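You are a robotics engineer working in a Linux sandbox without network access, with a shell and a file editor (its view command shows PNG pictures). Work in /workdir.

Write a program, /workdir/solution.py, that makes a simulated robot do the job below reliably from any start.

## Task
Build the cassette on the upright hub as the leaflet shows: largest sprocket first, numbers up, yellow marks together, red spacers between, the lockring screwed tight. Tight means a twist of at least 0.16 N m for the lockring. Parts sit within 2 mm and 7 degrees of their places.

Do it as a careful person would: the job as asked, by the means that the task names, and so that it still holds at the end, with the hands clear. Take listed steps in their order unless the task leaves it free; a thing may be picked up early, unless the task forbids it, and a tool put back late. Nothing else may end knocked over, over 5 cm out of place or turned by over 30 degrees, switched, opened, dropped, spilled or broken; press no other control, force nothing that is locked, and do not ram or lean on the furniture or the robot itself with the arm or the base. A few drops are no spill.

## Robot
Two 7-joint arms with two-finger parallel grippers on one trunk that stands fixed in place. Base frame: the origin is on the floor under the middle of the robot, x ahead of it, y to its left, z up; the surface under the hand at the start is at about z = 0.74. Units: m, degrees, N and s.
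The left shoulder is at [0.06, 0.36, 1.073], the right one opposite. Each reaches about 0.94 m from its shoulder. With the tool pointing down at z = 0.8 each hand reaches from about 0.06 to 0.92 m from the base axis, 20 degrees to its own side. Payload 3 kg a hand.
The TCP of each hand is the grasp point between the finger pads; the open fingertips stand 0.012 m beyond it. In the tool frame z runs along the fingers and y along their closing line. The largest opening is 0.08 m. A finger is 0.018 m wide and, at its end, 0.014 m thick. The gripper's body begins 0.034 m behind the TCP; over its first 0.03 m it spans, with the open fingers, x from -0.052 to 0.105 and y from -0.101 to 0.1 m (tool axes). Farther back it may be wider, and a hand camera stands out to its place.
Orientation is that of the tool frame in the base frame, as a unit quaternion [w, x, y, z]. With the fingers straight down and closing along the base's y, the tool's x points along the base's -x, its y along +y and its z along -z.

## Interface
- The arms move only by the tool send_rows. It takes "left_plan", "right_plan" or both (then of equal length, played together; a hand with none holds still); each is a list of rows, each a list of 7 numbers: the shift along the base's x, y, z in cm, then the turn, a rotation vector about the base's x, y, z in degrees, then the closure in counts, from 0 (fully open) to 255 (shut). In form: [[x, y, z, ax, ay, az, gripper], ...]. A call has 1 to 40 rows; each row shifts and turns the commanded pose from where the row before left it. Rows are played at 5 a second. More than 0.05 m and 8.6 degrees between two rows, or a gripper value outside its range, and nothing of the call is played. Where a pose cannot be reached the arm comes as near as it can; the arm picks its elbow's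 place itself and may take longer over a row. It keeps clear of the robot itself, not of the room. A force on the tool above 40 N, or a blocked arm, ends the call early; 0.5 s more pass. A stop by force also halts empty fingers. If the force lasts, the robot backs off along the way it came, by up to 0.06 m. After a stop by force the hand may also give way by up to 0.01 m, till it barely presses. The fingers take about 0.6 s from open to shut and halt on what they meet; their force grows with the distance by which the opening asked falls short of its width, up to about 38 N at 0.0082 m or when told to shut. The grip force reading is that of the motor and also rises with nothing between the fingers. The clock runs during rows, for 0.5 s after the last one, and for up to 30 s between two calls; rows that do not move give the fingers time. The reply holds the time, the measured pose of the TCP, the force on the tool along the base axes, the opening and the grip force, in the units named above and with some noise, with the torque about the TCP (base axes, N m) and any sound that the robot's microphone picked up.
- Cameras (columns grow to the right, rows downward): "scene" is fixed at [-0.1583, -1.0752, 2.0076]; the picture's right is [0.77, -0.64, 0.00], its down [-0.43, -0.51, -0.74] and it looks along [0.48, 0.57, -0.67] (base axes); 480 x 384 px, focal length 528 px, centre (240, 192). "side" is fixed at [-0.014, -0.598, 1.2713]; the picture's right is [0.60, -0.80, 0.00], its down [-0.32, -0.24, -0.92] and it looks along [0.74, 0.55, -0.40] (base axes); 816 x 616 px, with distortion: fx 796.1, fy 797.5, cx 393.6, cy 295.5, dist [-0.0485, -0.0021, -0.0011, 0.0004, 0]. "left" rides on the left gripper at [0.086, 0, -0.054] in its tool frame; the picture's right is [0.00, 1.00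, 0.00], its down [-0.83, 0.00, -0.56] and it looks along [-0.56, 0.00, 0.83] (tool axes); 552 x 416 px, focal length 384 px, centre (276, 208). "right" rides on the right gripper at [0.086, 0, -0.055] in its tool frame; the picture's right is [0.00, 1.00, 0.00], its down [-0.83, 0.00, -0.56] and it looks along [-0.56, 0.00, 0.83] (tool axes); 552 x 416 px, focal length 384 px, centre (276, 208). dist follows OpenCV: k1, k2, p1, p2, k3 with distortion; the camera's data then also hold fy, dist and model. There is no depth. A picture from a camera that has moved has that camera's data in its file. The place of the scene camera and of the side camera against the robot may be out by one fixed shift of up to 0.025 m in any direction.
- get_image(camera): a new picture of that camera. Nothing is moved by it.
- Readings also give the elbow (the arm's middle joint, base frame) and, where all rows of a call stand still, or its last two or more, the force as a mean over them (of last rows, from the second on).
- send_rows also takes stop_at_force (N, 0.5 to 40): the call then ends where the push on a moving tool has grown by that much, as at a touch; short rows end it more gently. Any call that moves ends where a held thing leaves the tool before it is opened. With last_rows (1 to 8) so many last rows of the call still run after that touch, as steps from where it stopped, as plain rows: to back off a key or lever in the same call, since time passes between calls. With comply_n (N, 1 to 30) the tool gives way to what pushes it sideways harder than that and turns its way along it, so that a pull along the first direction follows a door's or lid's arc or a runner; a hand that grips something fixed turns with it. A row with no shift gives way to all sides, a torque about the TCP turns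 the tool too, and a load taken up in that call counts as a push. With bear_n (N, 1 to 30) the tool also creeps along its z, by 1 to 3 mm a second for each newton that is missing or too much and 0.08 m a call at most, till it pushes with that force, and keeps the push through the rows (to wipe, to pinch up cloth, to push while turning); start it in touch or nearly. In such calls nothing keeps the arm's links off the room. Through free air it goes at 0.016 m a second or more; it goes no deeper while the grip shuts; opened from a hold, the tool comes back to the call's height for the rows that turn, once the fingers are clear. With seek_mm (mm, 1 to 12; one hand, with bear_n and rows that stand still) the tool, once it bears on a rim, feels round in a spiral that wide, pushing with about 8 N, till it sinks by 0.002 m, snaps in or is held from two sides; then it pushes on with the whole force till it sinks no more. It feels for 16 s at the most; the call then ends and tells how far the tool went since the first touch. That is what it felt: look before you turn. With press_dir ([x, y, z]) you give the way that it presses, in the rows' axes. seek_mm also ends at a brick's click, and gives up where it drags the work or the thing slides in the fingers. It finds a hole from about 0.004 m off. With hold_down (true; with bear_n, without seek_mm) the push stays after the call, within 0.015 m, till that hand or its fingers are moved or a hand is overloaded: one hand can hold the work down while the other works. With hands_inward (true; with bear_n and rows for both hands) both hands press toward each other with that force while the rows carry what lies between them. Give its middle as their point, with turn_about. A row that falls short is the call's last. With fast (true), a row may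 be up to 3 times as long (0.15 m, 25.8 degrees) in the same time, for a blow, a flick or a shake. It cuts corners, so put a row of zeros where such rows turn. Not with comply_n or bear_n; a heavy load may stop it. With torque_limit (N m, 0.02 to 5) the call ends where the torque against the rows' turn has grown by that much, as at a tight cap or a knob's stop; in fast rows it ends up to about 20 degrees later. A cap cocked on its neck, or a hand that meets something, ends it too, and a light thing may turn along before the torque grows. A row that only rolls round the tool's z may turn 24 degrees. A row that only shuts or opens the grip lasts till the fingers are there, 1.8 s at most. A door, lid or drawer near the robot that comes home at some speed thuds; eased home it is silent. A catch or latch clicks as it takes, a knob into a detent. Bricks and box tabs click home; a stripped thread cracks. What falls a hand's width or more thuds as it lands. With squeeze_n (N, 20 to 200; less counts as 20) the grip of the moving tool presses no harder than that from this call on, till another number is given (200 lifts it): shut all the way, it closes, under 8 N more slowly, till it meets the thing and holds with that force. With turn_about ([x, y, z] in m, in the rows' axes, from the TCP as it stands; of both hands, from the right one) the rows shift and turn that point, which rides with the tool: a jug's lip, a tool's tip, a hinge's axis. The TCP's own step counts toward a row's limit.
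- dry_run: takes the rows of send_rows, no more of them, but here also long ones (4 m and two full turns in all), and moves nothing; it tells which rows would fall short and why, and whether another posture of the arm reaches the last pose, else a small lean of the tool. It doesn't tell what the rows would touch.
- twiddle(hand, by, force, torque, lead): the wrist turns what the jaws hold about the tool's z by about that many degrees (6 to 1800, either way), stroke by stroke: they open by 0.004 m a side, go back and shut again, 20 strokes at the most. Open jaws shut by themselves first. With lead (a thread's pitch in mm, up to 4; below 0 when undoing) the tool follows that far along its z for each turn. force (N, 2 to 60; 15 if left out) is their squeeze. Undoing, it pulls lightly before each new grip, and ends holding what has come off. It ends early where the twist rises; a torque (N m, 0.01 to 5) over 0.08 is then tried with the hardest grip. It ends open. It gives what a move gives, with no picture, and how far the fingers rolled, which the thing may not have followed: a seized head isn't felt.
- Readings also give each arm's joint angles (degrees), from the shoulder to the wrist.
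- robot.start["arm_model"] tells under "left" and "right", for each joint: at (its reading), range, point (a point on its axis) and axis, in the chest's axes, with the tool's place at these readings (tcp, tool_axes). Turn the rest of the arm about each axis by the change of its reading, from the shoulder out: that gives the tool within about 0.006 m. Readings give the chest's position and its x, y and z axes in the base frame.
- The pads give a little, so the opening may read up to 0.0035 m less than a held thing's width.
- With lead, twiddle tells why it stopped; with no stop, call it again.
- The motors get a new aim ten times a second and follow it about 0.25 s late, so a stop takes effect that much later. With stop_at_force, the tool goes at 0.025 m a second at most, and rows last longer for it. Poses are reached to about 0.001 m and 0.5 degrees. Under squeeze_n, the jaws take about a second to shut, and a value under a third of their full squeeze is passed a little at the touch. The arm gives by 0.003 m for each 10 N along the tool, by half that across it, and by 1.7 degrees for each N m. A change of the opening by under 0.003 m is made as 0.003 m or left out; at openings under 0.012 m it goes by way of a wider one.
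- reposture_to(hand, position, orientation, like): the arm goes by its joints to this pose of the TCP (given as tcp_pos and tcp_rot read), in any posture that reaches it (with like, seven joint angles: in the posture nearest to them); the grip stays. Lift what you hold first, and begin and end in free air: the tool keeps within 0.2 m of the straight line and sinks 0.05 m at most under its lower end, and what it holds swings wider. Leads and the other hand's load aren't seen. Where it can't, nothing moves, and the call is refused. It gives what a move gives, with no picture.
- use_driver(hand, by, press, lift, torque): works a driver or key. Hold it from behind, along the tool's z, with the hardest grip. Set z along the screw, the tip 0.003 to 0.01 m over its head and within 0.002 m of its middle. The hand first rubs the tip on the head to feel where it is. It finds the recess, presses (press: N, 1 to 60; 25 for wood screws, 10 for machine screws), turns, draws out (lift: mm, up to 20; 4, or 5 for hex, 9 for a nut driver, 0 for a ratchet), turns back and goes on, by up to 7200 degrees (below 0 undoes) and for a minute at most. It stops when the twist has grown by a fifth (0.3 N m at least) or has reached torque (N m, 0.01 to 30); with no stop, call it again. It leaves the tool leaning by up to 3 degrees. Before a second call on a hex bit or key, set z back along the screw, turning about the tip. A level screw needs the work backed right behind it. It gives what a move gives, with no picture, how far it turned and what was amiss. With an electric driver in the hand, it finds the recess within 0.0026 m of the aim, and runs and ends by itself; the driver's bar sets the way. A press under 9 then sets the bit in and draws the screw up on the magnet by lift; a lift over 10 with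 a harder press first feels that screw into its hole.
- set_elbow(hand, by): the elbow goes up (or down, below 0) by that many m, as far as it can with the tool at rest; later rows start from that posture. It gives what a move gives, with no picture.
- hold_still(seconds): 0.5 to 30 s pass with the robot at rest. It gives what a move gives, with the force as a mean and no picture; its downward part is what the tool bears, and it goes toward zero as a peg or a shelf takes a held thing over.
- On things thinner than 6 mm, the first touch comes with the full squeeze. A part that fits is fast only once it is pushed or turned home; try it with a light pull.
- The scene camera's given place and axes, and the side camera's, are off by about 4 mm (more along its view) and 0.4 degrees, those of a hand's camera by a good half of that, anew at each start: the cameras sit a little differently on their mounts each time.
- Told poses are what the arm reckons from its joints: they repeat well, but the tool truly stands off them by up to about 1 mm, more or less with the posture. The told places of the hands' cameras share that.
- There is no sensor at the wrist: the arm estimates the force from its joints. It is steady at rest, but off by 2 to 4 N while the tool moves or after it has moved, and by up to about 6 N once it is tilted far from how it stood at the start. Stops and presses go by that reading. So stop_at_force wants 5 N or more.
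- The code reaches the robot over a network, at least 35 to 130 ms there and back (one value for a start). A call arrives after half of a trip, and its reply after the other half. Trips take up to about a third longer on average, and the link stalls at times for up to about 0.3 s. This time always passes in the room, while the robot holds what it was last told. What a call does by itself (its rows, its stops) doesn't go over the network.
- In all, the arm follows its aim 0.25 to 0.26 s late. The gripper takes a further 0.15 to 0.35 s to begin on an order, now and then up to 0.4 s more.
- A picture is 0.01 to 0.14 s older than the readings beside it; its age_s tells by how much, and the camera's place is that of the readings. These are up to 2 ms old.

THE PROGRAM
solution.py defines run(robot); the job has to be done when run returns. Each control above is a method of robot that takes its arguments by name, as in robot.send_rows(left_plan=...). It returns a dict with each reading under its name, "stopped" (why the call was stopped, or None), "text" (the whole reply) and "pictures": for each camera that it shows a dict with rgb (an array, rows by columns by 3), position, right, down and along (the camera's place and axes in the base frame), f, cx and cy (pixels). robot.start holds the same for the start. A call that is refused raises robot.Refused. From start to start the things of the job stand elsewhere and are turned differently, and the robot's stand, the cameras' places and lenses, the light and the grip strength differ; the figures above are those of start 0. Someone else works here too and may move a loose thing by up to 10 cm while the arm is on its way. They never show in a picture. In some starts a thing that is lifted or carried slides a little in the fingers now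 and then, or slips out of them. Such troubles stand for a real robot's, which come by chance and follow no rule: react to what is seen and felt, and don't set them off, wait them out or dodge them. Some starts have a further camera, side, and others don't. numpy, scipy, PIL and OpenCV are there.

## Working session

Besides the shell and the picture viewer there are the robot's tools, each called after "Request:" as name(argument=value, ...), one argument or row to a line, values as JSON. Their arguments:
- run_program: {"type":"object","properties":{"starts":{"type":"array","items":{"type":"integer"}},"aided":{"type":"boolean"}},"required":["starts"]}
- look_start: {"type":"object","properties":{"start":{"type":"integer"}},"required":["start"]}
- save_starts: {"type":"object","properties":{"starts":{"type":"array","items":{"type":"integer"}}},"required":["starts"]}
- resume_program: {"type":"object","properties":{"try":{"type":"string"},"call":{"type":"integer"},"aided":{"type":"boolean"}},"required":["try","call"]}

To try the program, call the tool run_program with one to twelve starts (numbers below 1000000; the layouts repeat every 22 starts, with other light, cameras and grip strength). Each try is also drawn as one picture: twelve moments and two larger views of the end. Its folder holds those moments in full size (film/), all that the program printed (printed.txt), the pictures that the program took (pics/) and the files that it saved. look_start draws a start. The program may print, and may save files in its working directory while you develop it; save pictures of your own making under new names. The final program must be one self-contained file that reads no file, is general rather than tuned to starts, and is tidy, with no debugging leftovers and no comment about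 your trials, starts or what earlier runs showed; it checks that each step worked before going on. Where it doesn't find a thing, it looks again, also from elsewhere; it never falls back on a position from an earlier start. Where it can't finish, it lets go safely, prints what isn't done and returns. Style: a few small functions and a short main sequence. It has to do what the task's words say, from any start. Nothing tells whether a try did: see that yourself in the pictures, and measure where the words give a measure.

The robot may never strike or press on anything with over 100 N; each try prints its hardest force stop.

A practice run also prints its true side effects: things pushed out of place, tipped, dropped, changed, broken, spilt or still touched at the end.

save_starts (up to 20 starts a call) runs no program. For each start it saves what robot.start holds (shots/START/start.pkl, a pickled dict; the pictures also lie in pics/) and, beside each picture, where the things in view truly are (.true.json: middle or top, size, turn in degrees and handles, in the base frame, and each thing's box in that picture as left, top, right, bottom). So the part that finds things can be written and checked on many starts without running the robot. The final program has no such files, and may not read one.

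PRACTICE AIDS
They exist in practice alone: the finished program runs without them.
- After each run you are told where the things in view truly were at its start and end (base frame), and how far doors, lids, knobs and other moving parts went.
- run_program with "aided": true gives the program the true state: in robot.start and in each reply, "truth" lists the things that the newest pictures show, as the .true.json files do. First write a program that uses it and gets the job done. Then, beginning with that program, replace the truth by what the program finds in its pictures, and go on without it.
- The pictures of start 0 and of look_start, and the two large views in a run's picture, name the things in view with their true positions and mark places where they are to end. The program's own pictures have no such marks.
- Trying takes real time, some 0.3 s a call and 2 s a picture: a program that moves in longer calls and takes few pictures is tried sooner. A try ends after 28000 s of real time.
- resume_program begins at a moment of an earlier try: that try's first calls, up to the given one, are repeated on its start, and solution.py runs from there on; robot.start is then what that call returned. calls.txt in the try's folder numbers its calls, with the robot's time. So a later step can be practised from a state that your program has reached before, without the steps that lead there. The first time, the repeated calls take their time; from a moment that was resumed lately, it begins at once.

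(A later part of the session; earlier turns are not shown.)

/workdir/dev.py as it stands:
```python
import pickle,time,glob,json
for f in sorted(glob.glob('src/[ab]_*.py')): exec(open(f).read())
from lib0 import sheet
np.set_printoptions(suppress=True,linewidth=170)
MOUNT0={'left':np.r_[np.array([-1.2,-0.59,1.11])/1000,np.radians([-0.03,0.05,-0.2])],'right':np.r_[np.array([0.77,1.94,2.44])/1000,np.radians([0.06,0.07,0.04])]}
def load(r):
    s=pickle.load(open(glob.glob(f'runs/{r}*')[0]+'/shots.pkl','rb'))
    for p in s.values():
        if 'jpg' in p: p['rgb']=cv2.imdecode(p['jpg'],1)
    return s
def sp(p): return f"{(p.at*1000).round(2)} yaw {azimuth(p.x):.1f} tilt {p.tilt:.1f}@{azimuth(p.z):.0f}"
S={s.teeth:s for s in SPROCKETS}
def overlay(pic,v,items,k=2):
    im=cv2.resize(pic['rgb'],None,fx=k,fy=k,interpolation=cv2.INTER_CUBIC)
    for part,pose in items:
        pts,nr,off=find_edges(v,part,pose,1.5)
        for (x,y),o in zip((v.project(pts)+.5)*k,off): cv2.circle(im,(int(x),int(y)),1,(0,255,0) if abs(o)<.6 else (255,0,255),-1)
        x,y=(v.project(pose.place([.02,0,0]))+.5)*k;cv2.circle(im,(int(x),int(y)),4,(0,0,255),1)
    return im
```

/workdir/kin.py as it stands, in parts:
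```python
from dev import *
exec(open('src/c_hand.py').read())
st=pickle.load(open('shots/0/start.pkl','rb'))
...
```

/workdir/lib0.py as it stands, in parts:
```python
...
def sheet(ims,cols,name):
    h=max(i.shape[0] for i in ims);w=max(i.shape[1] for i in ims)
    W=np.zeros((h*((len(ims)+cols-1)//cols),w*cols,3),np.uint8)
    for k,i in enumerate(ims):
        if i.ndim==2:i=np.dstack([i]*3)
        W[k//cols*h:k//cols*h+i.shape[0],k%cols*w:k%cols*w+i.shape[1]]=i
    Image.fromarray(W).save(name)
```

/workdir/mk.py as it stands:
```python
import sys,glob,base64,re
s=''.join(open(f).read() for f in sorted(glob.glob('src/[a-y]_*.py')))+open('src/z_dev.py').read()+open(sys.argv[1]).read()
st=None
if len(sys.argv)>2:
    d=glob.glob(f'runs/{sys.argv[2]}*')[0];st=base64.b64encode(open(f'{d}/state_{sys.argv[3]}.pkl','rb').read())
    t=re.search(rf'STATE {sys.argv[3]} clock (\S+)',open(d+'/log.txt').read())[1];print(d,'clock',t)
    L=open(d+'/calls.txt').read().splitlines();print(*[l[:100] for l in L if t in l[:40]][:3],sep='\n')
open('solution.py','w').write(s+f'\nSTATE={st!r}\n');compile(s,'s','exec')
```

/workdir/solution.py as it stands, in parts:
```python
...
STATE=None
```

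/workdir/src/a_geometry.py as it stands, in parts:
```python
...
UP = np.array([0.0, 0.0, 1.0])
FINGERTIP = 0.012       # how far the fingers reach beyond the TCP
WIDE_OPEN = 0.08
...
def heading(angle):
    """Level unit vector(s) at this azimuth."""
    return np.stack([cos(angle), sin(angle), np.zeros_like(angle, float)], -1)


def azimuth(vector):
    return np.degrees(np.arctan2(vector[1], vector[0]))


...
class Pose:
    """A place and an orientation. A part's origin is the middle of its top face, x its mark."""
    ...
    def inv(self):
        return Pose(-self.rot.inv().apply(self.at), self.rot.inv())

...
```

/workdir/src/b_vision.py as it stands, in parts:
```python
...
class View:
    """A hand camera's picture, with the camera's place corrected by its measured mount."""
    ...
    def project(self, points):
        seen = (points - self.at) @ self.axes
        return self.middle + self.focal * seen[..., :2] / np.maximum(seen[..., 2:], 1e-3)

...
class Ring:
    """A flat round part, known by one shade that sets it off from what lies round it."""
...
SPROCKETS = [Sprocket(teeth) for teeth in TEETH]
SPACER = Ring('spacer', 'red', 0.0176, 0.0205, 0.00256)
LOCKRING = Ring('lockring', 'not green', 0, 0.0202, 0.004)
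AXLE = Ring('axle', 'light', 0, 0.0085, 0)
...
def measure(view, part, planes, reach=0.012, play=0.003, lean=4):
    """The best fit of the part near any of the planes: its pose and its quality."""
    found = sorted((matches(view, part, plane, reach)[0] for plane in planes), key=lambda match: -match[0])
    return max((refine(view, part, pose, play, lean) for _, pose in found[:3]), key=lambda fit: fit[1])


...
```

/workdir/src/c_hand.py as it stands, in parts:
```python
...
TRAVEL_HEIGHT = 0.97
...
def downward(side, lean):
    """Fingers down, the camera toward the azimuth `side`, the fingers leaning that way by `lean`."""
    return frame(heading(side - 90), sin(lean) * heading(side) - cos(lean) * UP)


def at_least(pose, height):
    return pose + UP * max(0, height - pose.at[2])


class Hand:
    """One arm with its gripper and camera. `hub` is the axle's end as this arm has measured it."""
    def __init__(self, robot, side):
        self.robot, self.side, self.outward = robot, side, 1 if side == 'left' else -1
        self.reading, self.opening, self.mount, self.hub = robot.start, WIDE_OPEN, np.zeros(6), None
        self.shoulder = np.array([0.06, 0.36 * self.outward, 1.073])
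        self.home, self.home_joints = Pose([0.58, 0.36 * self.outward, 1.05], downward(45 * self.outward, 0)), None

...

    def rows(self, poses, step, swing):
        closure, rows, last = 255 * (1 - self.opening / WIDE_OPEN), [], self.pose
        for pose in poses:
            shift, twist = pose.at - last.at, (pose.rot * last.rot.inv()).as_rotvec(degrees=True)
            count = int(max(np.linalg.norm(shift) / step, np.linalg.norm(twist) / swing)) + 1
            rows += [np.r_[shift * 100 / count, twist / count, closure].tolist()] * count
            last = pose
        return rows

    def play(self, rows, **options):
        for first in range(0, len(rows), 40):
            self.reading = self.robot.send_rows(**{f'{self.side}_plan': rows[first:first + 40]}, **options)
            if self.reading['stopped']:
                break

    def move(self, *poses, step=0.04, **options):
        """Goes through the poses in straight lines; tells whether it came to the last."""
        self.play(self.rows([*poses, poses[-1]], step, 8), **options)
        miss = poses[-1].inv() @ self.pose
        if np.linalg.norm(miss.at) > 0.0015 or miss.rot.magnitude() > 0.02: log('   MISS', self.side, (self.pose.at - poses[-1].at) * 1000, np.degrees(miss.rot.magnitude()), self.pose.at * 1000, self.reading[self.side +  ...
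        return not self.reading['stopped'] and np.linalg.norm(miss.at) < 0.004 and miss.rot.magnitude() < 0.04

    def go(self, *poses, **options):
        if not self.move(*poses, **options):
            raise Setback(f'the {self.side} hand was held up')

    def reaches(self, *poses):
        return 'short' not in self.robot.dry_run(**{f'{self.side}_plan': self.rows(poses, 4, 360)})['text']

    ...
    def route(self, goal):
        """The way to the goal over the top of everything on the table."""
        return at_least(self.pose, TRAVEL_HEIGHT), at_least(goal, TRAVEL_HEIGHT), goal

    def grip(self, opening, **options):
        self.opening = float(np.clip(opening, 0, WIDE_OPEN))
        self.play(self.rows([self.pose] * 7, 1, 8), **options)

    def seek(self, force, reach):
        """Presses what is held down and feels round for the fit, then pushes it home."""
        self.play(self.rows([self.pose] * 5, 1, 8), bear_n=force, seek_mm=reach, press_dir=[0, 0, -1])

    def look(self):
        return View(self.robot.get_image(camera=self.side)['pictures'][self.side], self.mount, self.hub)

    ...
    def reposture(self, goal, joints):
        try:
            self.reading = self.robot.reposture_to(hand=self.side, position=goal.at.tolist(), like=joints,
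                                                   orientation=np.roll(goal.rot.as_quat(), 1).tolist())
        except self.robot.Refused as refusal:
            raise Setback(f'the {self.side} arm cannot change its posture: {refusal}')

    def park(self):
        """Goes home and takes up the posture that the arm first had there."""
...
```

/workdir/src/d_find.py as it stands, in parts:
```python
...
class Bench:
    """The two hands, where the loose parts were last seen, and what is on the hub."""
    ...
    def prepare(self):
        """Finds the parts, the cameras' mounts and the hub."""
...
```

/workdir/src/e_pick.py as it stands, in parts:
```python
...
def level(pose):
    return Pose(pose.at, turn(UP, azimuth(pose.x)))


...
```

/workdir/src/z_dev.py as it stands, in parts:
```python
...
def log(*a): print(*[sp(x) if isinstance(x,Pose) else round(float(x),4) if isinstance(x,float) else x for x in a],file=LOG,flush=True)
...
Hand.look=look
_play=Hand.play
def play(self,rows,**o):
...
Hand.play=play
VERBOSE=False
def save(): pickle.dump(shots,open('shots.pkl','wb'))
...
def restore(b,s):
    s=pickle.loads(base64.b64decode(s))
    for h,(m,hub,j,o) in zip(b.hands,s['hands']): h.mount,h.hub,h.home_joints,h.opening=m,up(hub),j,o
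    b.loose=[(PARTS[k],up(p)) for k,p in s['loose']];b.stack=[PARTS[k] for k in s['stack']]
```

View /workdir/v/a.png

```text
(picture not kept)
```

```bash
cd /workdir; cat > t7.py <<'EOF'
from dev import *
up=lambda p:Pose(p[0],Rotation.from_quat(p[1]))
s=load('025_start4')
np.set_printoptions(precision=1)
for R in (.0198,.0202):
 for t in (.004,.005,.006,.007):
  DARK=Ring('lockring','dark',0,R,t);out=[]
  for k in (135,136,137,138,140,141):
    p=s[k];hub=up(p['hub']);v=View(p,p['mount'])
    pose,q=measure(v,DARK,[hub+UP*z for z in (.002,.006,.01)],reach=.003,lean=.1)
    out.append(f"{(pose.at-hub.at)*1000} {q:.2f}")
  print(R,t,*out,sep=' | ')
# side-on rectification: unwrap the wall at the ring's radius
ims=[]
for k in (135,137,138):
    p=s[k];hub=up(p['hub']);v=View(p,p['mount']);c=hub.at+np.array([0,0,0.])
    a=azimuth(v.at-c);ang=np.linspace(a-75,a+75,600);zs=np.linspace(.014,-.006,200)
    pts=c+heading(ang)[None]*.020+UP*zs[:,None,None]
    px=np.float32(v.project(pts));im=cv2.remap(p['rgb'],px[...,0],px[...,1],cv2.INTER_CUBIC);im=np.uint8(255*(im/255)**.6)
    im=cv2.resize(im,None,fx=2,fy=2)
    for z in range(-6,15,2): y=int((14-z)*20);cv2.line(im,(0,y),(25,y),(255,255,0),1);cv2.putText(im,str(z),(28,y+4),0,.45,(255,255,0),1);cv2.line(im,(590,y),(610,y),(255,255,0),1)
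    ims.append(im)
sheet(ims,1,'v/a.png')
EOF
python t7.py
```

```text
0.0198 | 0.004 | [ 0.8 -0.3  8.7] 0.32 | [1.6 0.1 9.9] 0.68 | [-1.3 -0.7  8. ] 0.52 | [-1.4 -0.9  7.1] 0.48 | [-0.4 -0.9  7.4] 0.72 | [1.4 0.3 8.4] 0.82
0.0198 | 0.005 | [ 1.1 -0.4  8.8] 0.33 | [ 1.7  0.2 10. ] 0.70 | [-1.  -0.1  7.7] 0.58 | [-0.6  0.4  6.5] 0.60 | [-0.3 -1.   7.4] 0.70 | [1.  0.3 7.9] 0.78
0.0198 | 0.006 | [-0.2 -0.5  8.1] 0.43 | [1.2 0.1 9.8] 0.63 | [-0.6  0.4  7.5] 0.48 | [-0.4  0.8  6.3] 0.50 | [-0.4 -0.5  7.1] 0.65 | [1.4 0.3 8.4] 0.68
0.0198 | 0.007 | [-1.3 -0.7  7.6] 0.42 | [0.6 0.1 9.4] 0.52 | [-0.8  0.1  7.6] 0.53 | [-0.   1.4  6. ] 0.55 | [-0.3 -0.4  6.9] 0.63 | [0.9 0.3 7.5] 0.70
0.0202 | 0.004 | [ 1.3 -0.3  8.6] 0.30 | [0.1 0.  8. ] 0.67 | [-0.5  0.6  6.8] 0.50 | [-0.6  0.4  6. ] 0.48 | [-0.4  0.8  5.1] 0.70 | [0.1 0.3 5.6] 0.82
0.0202 | 0.005 | [-0.6 -0.7  7.4] 0.33 | [-0.1  0.1  7.8] 0.63 | [-0.7  0.   7.2] 0.38 | [0.2 1.7 5.3] 0.58 | [-0.4  0.7  5.3] 0.65 | [-0.2  0.4  5.1] 0.77
0.0202 | 0.006 | [-1.4 -0.5  7.2] 0.47 | [-0.6 -0.   7.3] 0.68 | [-2.2 -4.   9.7] 0.30 | [0.4 2.1 5.2] 0.53 | [-0.4  1.   5.1] 0.65 | [0.3 0.4 5.8] 0.67
0.0202 | 0.007 | [-1.5 -0.5  7.2] 0.47 | [-0.8 -0.1  7.4] 0.53 | [-2.3 -3.7  9.5] 0.33 | [0.8 2.7 4.8] 0.55 | [-0.4  1.   5.1] 0.62 | [-0.3  0.4  4.7] 0.68
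```

View /workdir/v/a.png

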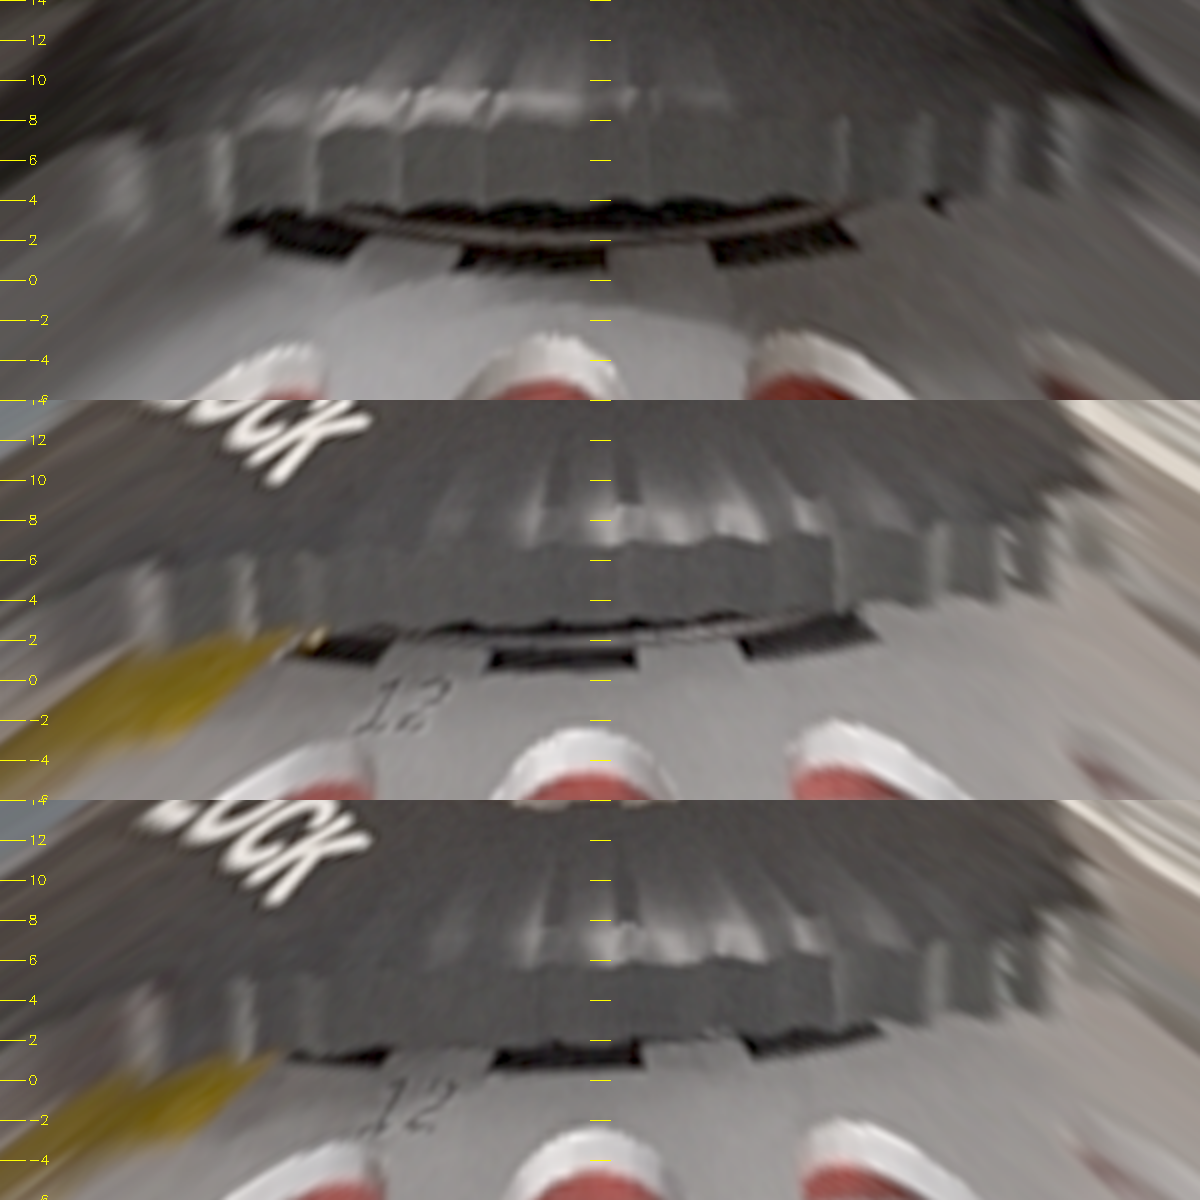

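```bash
cd /workdir; grep -rhoI "the commanded[^\"']\{0,200\}" runs/*/printed.txt runs/*/log.txt 2>/dev/null | cut -c1-220 | sed 's/[-0-9.]\+/N/g' | sort | uniq -c | sort -rn | head; cat > x4.py <<'EOF'
def run(robot):
  try:
    b=Bench(robot);restore(b,STATE)
    for h in b.hands:h.park()
    hand=b.hands[1];hub=hand.hub
    def rel(tag): log(tag,(hand.pose.at-hub.at-UP*FINGERTIP)*1000,'cmd',cmd*1000,'err',(hand.pose.at-hub.at-UP*FINGERTIP-cmd)*1000,hand.reading['right_wrist_force'],hand.reading.get('right_mean force'),hand.reading['stopped'])
    hand.opening=0
    hand.go(*hand.route(Pose(hub.at+UP*(FINGERTIP+.02),downward(0,0))))
    cmd=hand.pose.at-hub.at-UP*FINGERTIP
    def step(d,n=1,still=2,**k):
        nonlocal cmd
        hand.play([[*(np.array(d)/10/n).tolist(),0,0,0,255]]*n+[[0,0,0,0,0,0,255]]*still,**k);cmd=cmd+np.array(d)/1000;rel(str(d))
    for d in ([0,0,0],[0,0,0],[1,0,0],[1,0,0],[-1,0,0],[-1,0,0],[0,1,0],[0,1,0],[0,-2,0],[0,0,0],[.4,0,0],[.4,0,0],[.4,0,0],[-1.2,0,0],[0,0,-8],[0,0,0],[0,0,-8],[0,0,-1],[0,0,-1],[0,0,-1],[0,0,-1],[0,0,-1],[0,0,-1],[0,0,-1],[0,0,0],[0,0,1],[0,0,8]): step(d)
    step([0,0,-12],6,stop_at_force=6);log(hand.reading['text'][-500:])
    step([0,0,0]);step([0,0,5]);step([0,0,-12],6,0,stop_at_force=6);step([0,0,0]);step([0,0,10])
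    for k in range(3):
      for a in (20,-20):
        hand.play([[0,0,0,0,0,a,255]]*4+[[0,0,0,0,0,0,255]]*2);rel('roll')
    for k in range(6):
      step([0,0,10 if k%2==0 else -10],5)
  finally: save()
EOF
python mk.py x4.py 025_start4 0
```

```text
     19 the commanded pose now lies on the row
      2 the commanded pose is now the measured one
      1 the commanded pose is now the measured one F [N, N, N] T [N, N, N] w N ff N STOP
runs/025_start4 clock 177.2
122 177.2 s send_rows
123 177.2 s dry_run
```

Request:
run_program(
  starts=[4],
)

```text
start 4: the program ran to its end; ended at 76 s after 50 calls; force stops 0; side effects: none; picture: runs/026_start4/film.png
truly, at the start (base frame, m): cassette sprocket middle [0.827, 0.265, 0.775], turned -70.0 degrees; cassette sprocket middle [0.822, 0.105, 0.775], turned -70.0 degrees; cassette sprocket middle [0.703, 0.297, 0.775], turned -91.0 degrees; cassette sprocket middle [0.7, 0.191, 0.775], turned -107.0 degrees; cassette sprocket middle [0.697, 0.079, 0.775], turned -123.0 degrees; spacer ring middle [0.605, 0.295, 0.775], turned -92.0 degrees; spacer ring middle [0.603, 0.22, 0.775], turned -92.0 degrees; spacer ring middle [0.601, 0.145, 0.775], turned -92.0 degrees; spacer ring middle [0.598, 0.07, 0.775], turned -92.0 degrees; cassette sprocket middle [0.82, -0.233, 0.775], turned -91.0 degrees; cassette sprocket middle [0.84, -0.391, 0.775], turned -89.0 degrees; cassette sprocket middle [0.692, -0.259, 0.775], turned -115.0 degrees; cassette sprocket middle [0.715, -0.397, 0.775], turned -114.0 degrees; spacer ring middle [0.595, -0.228, 0.775], turned -83.0 degrees; spacer ring middle [0.604, -0.302, 0.775], turned -83.0 degrees; spacer ring middle [0.614, -0.377, 0.775], turned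 -83.0 degrees
truly, at the end (base frame, m): cassette sprocket middle [0.827, 0.265, 0.775], turned -70.0 degrees; cassette sprocket middle [0.822, 0.105, 0.775], turned -70.0 degrees; cassette sprocket middle [0.703, 0.297, 0.775], turned -91.0 degrees; cassette sprocket middle [0.7, 0.191, 0.775], turned -107.0 degrees; cassette sprocket middle [0.697, 0.079, 0.775], turned -123.0 degrees; spacer ring middle [0.605, 0.295, 0.775], turned -92.0 degrees; spacer ring middle [0.603, 0.22, 0.775], turned -92.0 degrees; spacer ring middle [0.601, 0.145, 0.775], turned -92.0 degrees; spacer ring middle [0.598, 0.07, 0.775], turned -92.0 degrees; cassette sprocket middle [0.82, -0.233, 0.775], turned -91.0 degrees; cassette sprocket middle [0.84, -0.391, 0.775], turned -89.0 degrees; cassette sprocket middle [0.692, -0.259, 0.775], turned -115.0 degrees; cassette sprocket middle [0.715, -0.397, 0.775], turned -114.0 degrees; spacer ring middle [0.595, -0.228, 0.775], turned -83.0 degrees; spacer ring middle [0.604, -0.302, 0.775], turned -83.0 degrees; spacer ring middle [0.614, -0.377, 0.775], turned -83.0 degrees
```

```bash
cd /workdir; cat runs/026*/log.txt | cut -c1-260 | grep -v "^   right\|^left\|^right\|^chest"
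```

```text
[0, 0, 0] [-0.14 -0.08 20.11] cmd [-0.04  0.32 19.91] err [-0.1 -0.4  0.2] [0.0, 0.8, 3.6] [0.15, 0.91, 3.55] None
[0, 0, 0] [-0.14 -0.08 20.01] cmd [-0.04  0.32 19.91] err [-0.1 -0.4  0.1] [0.1, 0.7, 3.6] [0.09, 0.72, 3.58] None
[1, 0, 0] [ 0.86 -0.18 20.11] cmd [ 0.96  0.32 19.91] err [-0.1 -0.5  0.2] [-0.2, 1.0, 3.1] [-0.26, 0.97, 3.06] None
[1, 0, 0] [ 1.96 -0.18 20.21] cmd [ 1.96  0.32 19.91] err [ 0.  -0.5  0.3] [-0.7, 1.3, 2.6] [-0.66, 1.27, 2.7] None
[-1, 0, 0] [ 0.76 -0.18 20.11] cmd [ 0.96  0.32 19.91] err [-0.2 -0.5  0.2] [-0.3, 0.8, 2.1] [-0.24, 0.97, 2.15] None
[-1, 0, 0] [-0.14  0.22 20.31] cmd [-0.04  0.32 19.91] err [-0.1 -0.1  0.4] [0.4, 0.2, 2.0] [0.34, 0.4, 1.97] None
[0, 1, 0] [ 0.06  1.32 20.31] cmd [-0.04  1.32 19.91] err [0.1 0.  0.4] [0.4, 0.1, 2.2] [0.43, 0.12, 2.13] None
[0, 1, 0] [ 0.26  1.92 20.11] cmd [-0.04  2.32 19.91] err [ 0.3 -0.4  0.2] [0.4, 0.0, 2.2] [0.38, 0.0, 2.17] None
[0, -2, 0] [-0.34  0.12 20.21] cmd [-0.04  0.32 19.91] err [-0.3 -0.2  0.3] [1.1, 1.1, 2.1] [1.08, 0.92, 2.1] None
[0, 0, 0] [-0.44  0.12 20.11] cmd [-0.04  0.32 19.91] err [-0.4 -0.2  0.2] [1.2, 1.0, 2.1] [1.09, 0.98, 2.1] None
[0.4, 0, 0] [ 0.66 -0.08 20.11] cmd [ 0.36  0.32 19.91] err [ 0.3 -0.4  0.2] [0.4, 0.6, 1.7] [0.66, 0.75, 1.8] None
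[0.4, 0, 0] [ 0.66  0.02 20.21] cmd [ 0.76  0.32 19.91] err [-0.1 -0.3  0.3] [0.3, 0.7, 1.5] [0.3, 0.62, 1.51] None
[0.4, 0, 0] [ 0.66  0.02 20.11] cmd [ 1.16  0.32 19.91] err [-0.5 -0.3  0.2] [0.3, 0.6, 1.5] [0.3, 0.6, 1.5] None
[-1.2, 0, 0] [-0.34  0.22 20.31] cmd [-0.04  0.32 19.91] err [-0.3 -0.1  0.4] [0.9, 0.4, 1.5] [0.83, 0.41, 1.42] None
[0, 0, -8] [-0.04  0.42 12.61] cmd [-0.04  0.32 11.91] err [-0.   0.1  0.7] [-0.7, 0.8, 1.5] [-0.58, 0.79, 1.69] None
[0, 0, 0] [-0.04  0.42 12.61] cmd [-0.04  0.32 11.91] err [-0.   0.1  0.7] [-0.6, 0.7, 1.5] [-0.66, 0.78, 1.52] None
[0, 0, -8] [-0.14  0.32  4.61] cmd [-0.04  0.32  3.91] err [-0.1  0.   0.7] [-1.1, -0.9, 0.9] [-1.24, -0.59, 1.35] None
[0, 0, -1] [-0.34  0.22  3.11] cmd [-0.04  0.32  2.91] err [-0.3 -0.1  0.2] [-1.5, -0.7, 1.3] [-1.52, -0.67, 1.27] None
[0, 0, -1] [-0.34  0.12  2.41] cmd [-0.04  0.32  1.91] err [-0.3 -0.2  0.5] [-2.0, -0.3, 1.8] [-1.92, -0.47, 1.81] None
[0, 0, -1] [-0.24  0.12  2.21] cmd [-0.04  0.32  0.91] err [-0.2 -0.2  1.3] [-1.7, -0.2, 3.5] [-1.85, -0.36, 3.33] None
[0, 0, -1] [-0.24  0.12  2.11] cmd [-0.04  0.32 -0.09] err [-0.2 -0.2  2.2] [-2.8, -0.9, 5.8] [-2.77, -0.83, 5.93] None
[0, 0, -1] [-0.24  0.12  2.11] cmd [-0.04  0.32 -1.09] err [-0.2 -0.2  3.2] [-3.1, -0.5, 7.2] [-3.17, -0.49, 7.31] None
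[0, 0, -1] [-0.24  0.12  2.11] cmd [-0.04  0.32 -2.09] err [-0.2 -0.2  4.2] [-4.1, -0.8, 8.9] [-4.13, -0.81, 8.91] None
[0, 0, -1] [-0.24  0.12  2.11] cmd [-0.04  0.32 -3.09] err [-0.2 -0.2  5.2] [-4.6, -1.0, 10.4] [-4.71, -1.09, 10.5] None
[0, 0, 0] [-0.24  0.12  2.11] cmd [-0.04  0.32 -3.09] err [-0.2 -0.2  5.2] [-4.7, -1.2, 10.5] [-4.69, -1.08, 10.52] None
[0, 0, 1] [-0.24  0.12  2.11] cmd [-0.04  0.32 -2.09] err [-0.2 -0.2  4.2] [-4.0, -0.9, 8.9] [-4.08, -0.84, 8.97] None
[0, 0, 8] [-0.24  0.12  6.21] cmd [-0.04  0.32  5.91] err [-0.2 -0.2  0.3] [-1.9, 0.0, -0.3] [-1.92, -0.11, -0.09] None
[0, 0, -12] [-0.14  0.02  2.21] cmd [-0.04  0.32 -6.09] err [-0.1 -0.3  8.3] [-1.2, -0.2, 1.2] None stopped in row 5 (right hand): the force on the tool changed by as much as was asked; the commanded pose now lies on the row's line, as far along as the tool go
e: [0.17, -0.02, 0.14]
stopped in row 5 (right hand): the force on the tool changed by as much as was asked; the commanded pose now lies on the row's line, as far along as the tool got
[0, 0, 0] [-0.04 -0.08  2.21] cmd [-0.04  0.32 -6.09] err [-0.  -0.4  8.3] [-1.5, -0.1, 1.0] [-1.54, -0.11, 1.25] None
[0, 0, 5] [-0.44  0.12  6.71] cmd [-0.04  0.32 -1.09] err [-0.4 -0.2  7.8] [-0.9, 0.8, -0.1] [-1.13, 0.61, -0.1] None
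[0, 0, -12] [-0.44  0.02  2.11] cmd [ -0.04   0.32 -13.09] err [-0.4 -0.3 15.2] [-0.3, 0.4, 1.9] None stopped in row 6 (right hand): the force on the tool changed by as much as was asked; the commanded pose now lies on the row's line, as far along as the tool 
[0, 0, 0] [-0.34  0.02  2.11] cmd [ -0.04   0.32 -13.09] err [-0.3 -0.3 15.2] [-0.6, 0.4, 1.8] [-0.61, 0.39, 1.8] None
[0, 0, 10] [-0.34  0.02 12.41] cmd [-0.04  0.32 -3.09] err [-0.3 -0.3 15.5] [1.2, 1.1, 0.3] [1.27, 1.23, 0.33] None
roll [ 0.06 -0.58 12.11] cmd [-0.04  0.32 -3.09] err [ 0.1 -0.9 15.2] [0.8, 1.0, 0.7] None None
roll [ 0.26  0.12 12.01] cmd [-0.04  0.32 -3.09] err [ 0.3 -0.2 15.1] [-0.2, -0.4, 1.4] [-0.01, -0.21, 1.39] None
roll [-0.44 -0.58 11.81] cmd [-0.04  0.32 -3.09] err [-0.4 -0.9 14.9] [0.2, -0.9, 0.1] [0.2, -0.75, 0.63] None
roll [-0.14 -0.48 12.11] cmd [-0.04  0.32 -3.09] err [-0.1 -0.8 15.2] [-0.2, 0.3, 0.6] [0.03, 0.44, 1.01] None
roll [-0.14 -0.48 12.01] cmd [-0.04  0.32 -3.09] err [-0.1 -0.8 15.1] [-0.1, -0.1, 0.6] [-0.13, 0.04, 0.83] None
roll [ 0.26  0.42 12.31] cmd [-0.04  0.32 -3.09] err [ 0.3  0.1 15.4] [-0.7, 0.4, -0.6] [-0.68, 0.47, -0.57] None
[0, 0, 10] [-0.04  0.12 21.61] cmd [-0.04  0.32  6.91] err [-0.  -0.2 14.7] [-0.9, 0.2, -0.8] [-0.81, 0.22, -0.75] None
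[0, 0, -10] [-0.34 -0.08 12.11] cmd [-0.04  0.32 -3.09] err [-0.3 -0.4 15.2] [-0.4, -1.2, 2.4] [-0.57, -1.0, 2.76] None
[0, 0, 10] [-0.24 -0.28 22.51] cmd [-0.04  0.32  6.91] err [-0.2 -0.6 15.6] [0.4, -1.0, 0.5] [0.31, -1.08, 0.52] None
[0, 0, -10] [-0.04  0.12 12.01] cmd [-0.04  0.32 -3.09] err [-0.  -0.2 15.1] [-0.6, -1.1, 2.2] [-0.51, -1.16, 2.15] None
[0, 0, 10] [ 0.06  0.02 21.81] cmd [-0.04  0.32  6.91] err [ 0.1 -0.3 14.9] [-1.5, -0.4, -1.4] [-1.39, -0.49, -1.37] None
[0, 0, -10] [-0.14 -0.18 11.71] cmd [-0.04  0.32 -3.09] err [-0.1 -0.5 14.8] [-1.9, -0.6, 1.7] [-1.84, -0.46, 1.66] None
```

```bash
cd /workdir; python - <<'EOF'
def sub(f,a,b):
    s=open(f).read();assert s.count(a)==1,(f,a,s.count(a));open(f,'w').write(s.replace(a,b))
C='src/c_hand.py'
s=open(C).read()
a=s.index('    def rows(self');b=s.index('    def go(self')
s=s[:a]+'''    def rows(self, poses, step, swing):
        closure, rows, last = 255 * (1 - self.opening / WIDE_OPEN), [], self.aim
        for pose in poses:
            shift, twist = pose.at - last.at, (pose.rot * last.rot.inv()).as_rotvec(degrees=True)
            count = int(max(np.linalg.norm(shift) / step, np.linalg.norm(twist) / swing)) + 1
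            rows += [np.r_[shift * 100 / count, twist / count, closure].tolist()] * count
            last = pose
        return rows

    def move(self, *poses, step=0.04, **options):
        """Goes through the poses in straight lines; tells whether it came to the last."""
        rows = self.rows([*poses, poses[-1]], step, 8)
        for first in range(0, len(rows), 40):
            self.reading = self.robot.send_rows(**{f'{self.side}_plan': rows[first:first + 40]}, **options)
            log_call(self, poses[-1], options, first + 40 >= len(rows))
            if self.reading['stopped'] or 'short' in self.reading['text'] or 'bear_n' in options:
                self.aim = self.pose
                return False
        self.aim = poses[-1]
        return np.linalg.norm(self.pose.at - self.aim.at) < 0.004

'''+s[b:]
open(C,'w').write(s)
sub(C,"self.play(self.rows([self.pose] * 7, 1, 8), **options)","self.move(*[self.aim] * 6, **options)")
sub(C,"self.play(self.rows([self.pose] * 5, 1, 8), bear_n=force","self.move(*[self.aim] * 4, bear_n=force")
sub(C,"        self.shoulder = np","        self.aim = self.pose\n        self.shoulder = np")
sub(C,"cannot change its posture: {refusal}')\n","cannot change its posture: {refusal}')\n        self.aim = self.pose if self.reading['stopped'] else goal\n")
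sub(C,"return at_least(self.pose, TRAVEL_HEIGHT), at_least(goal","return at_least(self.aim, TRAVEL_HEIGHT), at_least(goal")
sub(C,"    def look(self):",'''    def touch(self, lowest):
        """Sinks gently toward the pose; tells whether it met something on the way."""
        return not self.move(lowest, step=0.002, stop_at_force=7)

    def look(self):''')
s=open('src/z_dev.py').read()
a=s.index('_play=Hand.play');b=s.index('VERBOSE=False')
s=s[:a]+'''def log_call(self,goal,o,last):
    l=self.reading;k=self.side;t=l['text'];miss=goal.inv()@self.pose
    odd=l['stopped'] or ('short' in t and t[max(0,t.index('short')-60):][:260].replace('\\n',' '))
    off=last and (np.linalg.norm(miss.at)>.0015 or miss.rot.magnitude()>.02)
    if 'sound' in t.lower(): log('   SOUND',t[t.lower().index('sound'):][:100].replace('\\n',' '))
    if odd or off or VERBOSE or 'seek_mm' in o: log(f"   {k} t={l['clock']} {(self.pose.at*1000).round(1)} miss{((self.pose.at-goal.at)*1000).round(1)} {np.degrees(miss.rot.magnitude()):.1f} F{l[k+'_wrist_force']} w{self.width} {'SEEK' if 'seek_mm' in o else ''} {l.get(f'the {k} tool went since the first touch','')} {(odd or '').split('; the commanded pose now lies')[0].replace('the force on the tool changed by as much as was asked','FORCE')}")
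'''+s[b:]
open('src/z_dev.py','w').write(s)
EOF
cat > x4.py <<'EOF'
def run(robot):
  try:
    b=Bench(robot);b.prepare()
    for hand in b.hands:
        part,pose=[i for i in b.loose if i[0] is SPROCKETS[5 if hand.side=='left' else 6]][0]
        hand.opening=.042
        g=Pose(UP*FINGERTIP,downward(180,0))
        hand.go(*hand.route(level(pose)@g+UP*.05))
        pose,q=measure(hand.look(),part,[pose],reach=.02)
        for k in range(2):
            hand.go(level(pose)@g+UP*.005);hand.touch(level(pose)@g-UP*.008);log('TOUCH',hand.side,part.name,pose.at[2]*1000,(hand.pose.at-pose.at-UP*FINGERTIP)*1000)
        hand.go(hand.aim+UP*.05);hand.opening=0
        away=azimuth(hand.hub.at-hand.shoulder)
        for lean in (0,4,8,12):
            goal=Pose(hand.hub.at,downward(away,lean))@Pose(-UP*FINGERTIP)
            if hand.reaches(*hand.route(goal+UP*.008),goal-UP*.01): break
        hand.go(*hand.route(goal+UP*.008));hand.touch(goal-UP*.008);log('TOUCH',hand.side,'axle',lean,hand.hub.at[2]*1000,(hand.pose.at-goal.at)*1000)
        hand.park()
    hand.move(hand.aim+np.array([.4,0,0]));hand.move(hand.aim);hand.move(hand.aim-np.array([.02,0,0]));hand.park()
  finally: save()
EOF
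python mk.py x4.py
```

```text
(no output)
```

Request:
run_program(
  starts=[4,3,0],
)

```text
start 4: the program ran to its end; ended at 236 s after 155 calls; force stops 0; side effects: none; picture: runs/027_start4/film.png
truly, at the start (base frame, m): cassette sprocket middle [0.827, 0.265, 0.775], turned -70.0 degrees; cassette sprocket middle [0.822, 0.105, 0.775], turned -70.0 degrees; cassette sprocket middle [0.703, 0.297, 0.775], turned -91.0 degrees; cassette sprocket middle [0.7, 0.191, 0.775], turned -107.0 degrees; cassette sprocket middle [0.697, 0.079, 0.775], turned -123.0 degrees; spacer ring middle [0.605, 0.295, 0.775], turned -92.0 degrees; spacer ring middle [0.603, 0.22, 0.775], turned -92.0 degrees; spacer ring middle [0.601, 0.145, 0.775], turned -92.0 degrees; spacer ring middle [0.598, 0.07, 0.775], turned -92.0 degrees; cassette sprocket middle [0.82, -0.233, 0.775], turned -91.0 degrees; cassette sprocket middle [0.84, -0.391, 0.775], turned -89.0 degrees; cassette sprocket middle [0.692, -0.259, 0.775], turned -115.0 degrees; cassette sprocket middle [0.715, -0.397, 0.775], turned -114.0 degrees; spacer ring middle [0.595, -0.228, 0.775], turned -83.0 degrees; spacer ring middle [0.604, -0.302, 0.775], turned -83.0 degrees; spacer ring middle [0.614, -0.377, 0.775], turned -83.0 degrees
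truly, at the end (base frame, m): cassette sprocket middle [0.827, 0.265, 0.775], turned -70.0 degrees; cassette sprocket middle [0.822, 0.105, 0.775], turned -70.0 degrees; cassette sprocket middle [0.703, 0.297, 0.775], turned -91.0 degrees; cassette sprocket middle [0.701, 0.191, 0.775], turned -107.0 degrees; cassette sprocket middle [0.697, 0.079, 0.775], turned -123.0 degrees; spacer ring middle [0.605, 0.295, 0.775], turned -92.0 degrees; spacer ring middle [0.603, 0.22, 0.775], turned -92.0 degrees; spacer ring middle [0.601, 0.145, 0.775], turned -92.0 degrees; spacer ring middle [0.598, 0.07, 0.775], turned -92.0 degrees; cassette sprocket middle [0.82, -0.233, 0.775], turned -91.0 degrees; cassette sprocket middle [0.84, -0.391, 0.775], turned -89.0 degrees; cassette sprocket middle [0.692, -0.259, 0.775], turned -115.0 degrees; cassette sprocket middle [0.716, -0.397, 0.775], turned -114.0 degrees; spacer ring middle [0.595, -0.228, 0.775], turned -83.0 degrees; spacer ring middle [0.604, -0.302, 0.775], turned -83.0 degrees; spacer ring middle [0.614, -0.377, 0.775], turned -83.0 degrees

start 3: the program ran to its end; ended at 234 s after 154 calls; force stops 0; side effects: none; picture: runs/027_start3/film.png
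truly, at the start (base frame, m): cassette sprocket middle [0.837, 0.441, 0.775], turned -69.0 degrees; cassette sprocket middle [0.835, 0.281, 0.775], turned -69.0 degrees; cassette sprocket middle [0.712, 0.47, 0.775], turned -90.0 degrees; cassette sprocket middle [0.711, 0.364, 0.775], turned -106.0 degrees; cassette sprocket middle [0.709, 0.252, 0.775], turned -122.0 degrees; spacer ring middle [0.614, 0.466, 0.775], turned -91.0 degrees; spacer ring middle [0.613, 0.391, 0.775], turned -91.0 degrees; spacer ring middle [0.612, 0.316, 0.775], turned -91.0 degrees; spacer ring middle [0.611, 0.241, 0.775], turned -91.0 degrees; cassette sprocket middle [0.848, -0.102, 0.775], turned -100.0 degrees; cassette sprocket middle [0.842, -0.262, 0.775], turned -99.0 degrees; cassette sprocket middle [0.716, -0.107, 0.775], turned -124.0 degrees; cassette sprocket middle [0.717, -0.248, 0.775], turned -124.0 degrees; spacer ring middle [0.626, -0.062, 0.775], turned -92.0 degrees; spacer ring middle [0.623, -0.136, 0.775], turned -92.0 degrees; spacer ring middle [0.62, -0.211, 0.775], turned -92.0 degrees
truly, at the end (base frame, m): cassette sprocket middle [0.837, 0.441, 0.775], turned -69.0 degrees; cassette sprocket middle [0.835, 0.281, 0.775], turned -69.0 degrees; cassette sprocket middle [0.712, 0.47, 0.775], turned -90.0 degrees; cassette sprocket middle [0.711, 0.364, 0.775], turned -106.0 degrees; cassette sprocket middle [0.709, 0.252, 0.775], turned -122.0 degrees; spacer ring middle [0.614, 0.466, 0.775], turned -91.0 degrees; spacer ring middle [0.613, 0.391, 0.775], turned -91.0 degrees; spacer ring middle [0.612, 0.316, 0.775], turned -91.0 degrees; spacer ring middle [0.611, 0.241, 0.775], turned -91.0 degrees; cassette sprocket middle [0.848, -0.102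, 0.775], turned -100.0 degrees; cassette sprocket middle [0.842, -0.262, 0.775], turned -99.0 degrees; cassette sprocket middle [0.716, -0.107, 0.775], turned -124.0 degrees; cassette sprocket middle [0.718, -0.247, 0.775], turned -124.0 degrees; spacer ring middle [0.626, -0.062, 0.775], turned -92.0 degrees; spacer ring middle [0.623, -0.136, 0.775], turned -92.0 degrees; spacer ring middle [0.62, -0.211, 0.775], turned -92.0 degrees

start 0: the program ran to its end; ended at 237 s after 149 calls; force stops 0; side effects: none; picture: runs/027_start0/film.png
truly, at the start (base frame, m): cassette sprocket middle [0.845, 0.318, 0.775], turned -73.0 degrees; cassette sprocket middle [0.832, 0.158, 0.775], turned -73.0 degrees; cassette sprocket middle [0.722, 0.355, 0.775], turned -93.0 degrees; cassette sprocket middle [0.714, 0.25, 0.775], turned -109.0 degrees; cassette sprocket middle [0.706, 0.138, 0.775], turned -126.0 degrees; spacer ring middle [0.624, 0.357, 0.775], turned -94.0 degrees; spacer ring middle [0.618, 0.282, 0.775], turned -94.0 degrees; spacer ring middle [0.613, 0.208, 0.775], turned -94.0 degrees; spacer ring middle [0.607, 0.133, 0.775], turned -94.0 degrees; cassette sprocket middle [0.817, -0.209, 0.775], turned -99.0 degrees; cassette sprocket middle [0.816, -0.369, 0.775], turned -97.0 degrees; cassette sprocket middle [0.686, -0.218, 0.775], turned -122.0 degrees; cassette sprocket middle [0.691, -0.358, 0.775], turned -122.0 degrees; spacer ring middle [0.595, -0.175, 0.775], turned -90.0 degrees; spacer ring middle [0.594, -0.25, 0.775], turned -90.0 degrees; spacer ring middle [0.593, -0.325, 0.775], turned -90.0 degrees
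truly, at the end (base frame, m): cassette sprocket middle [0.845, 0.318, 0.775], turned -73.0 degrees; cassette sprocket middle [0.832, 0.158, 0.775], turned -73.0 degrees; cassette sprocket middle [0.722, 0.355, 0.775], turned -93.0 degrees; cassette sprocket middle [0.714, 0.25, 0.775], turned -109.0 degrees; cassette sprocket middle [0.706, 0.138, 0.775], turned -126.0 degrees; spacer ring middle [0.624, 0.357, 0.775], turned -94.0 degrees; spacer ring middle [0.618, 0.282, 0.775], turned -94.0 degrees; spacer ring middle [0.613, 0.208, 0.775], turned -94.0 degrees; spacer ring middle [0.607, 0.133, 0.775], turned -94.0 degrees; cassette sprocket middle [0.817, -0.209, 0.775], turned -99.0 degrees; cassette sprocket middle [0.816, -0.369, 0.775], turned -97.0 degrees; cassette sprocket middle [0.686, -0.218, 0.775], turned -122.0 degrees; cassette sprocket middle [0.692, -0.358, 0.775], turned -122.0 degrees; spacer ring middle [0.595, -0.175, 0.775], turned -90.0 degrees; spacer ring middle [0.594, -0.25, 0.775], turned -90.0 degrees; spacer ring middle [0.593, -0.325, 0.775], turned -90.0 degrees
```

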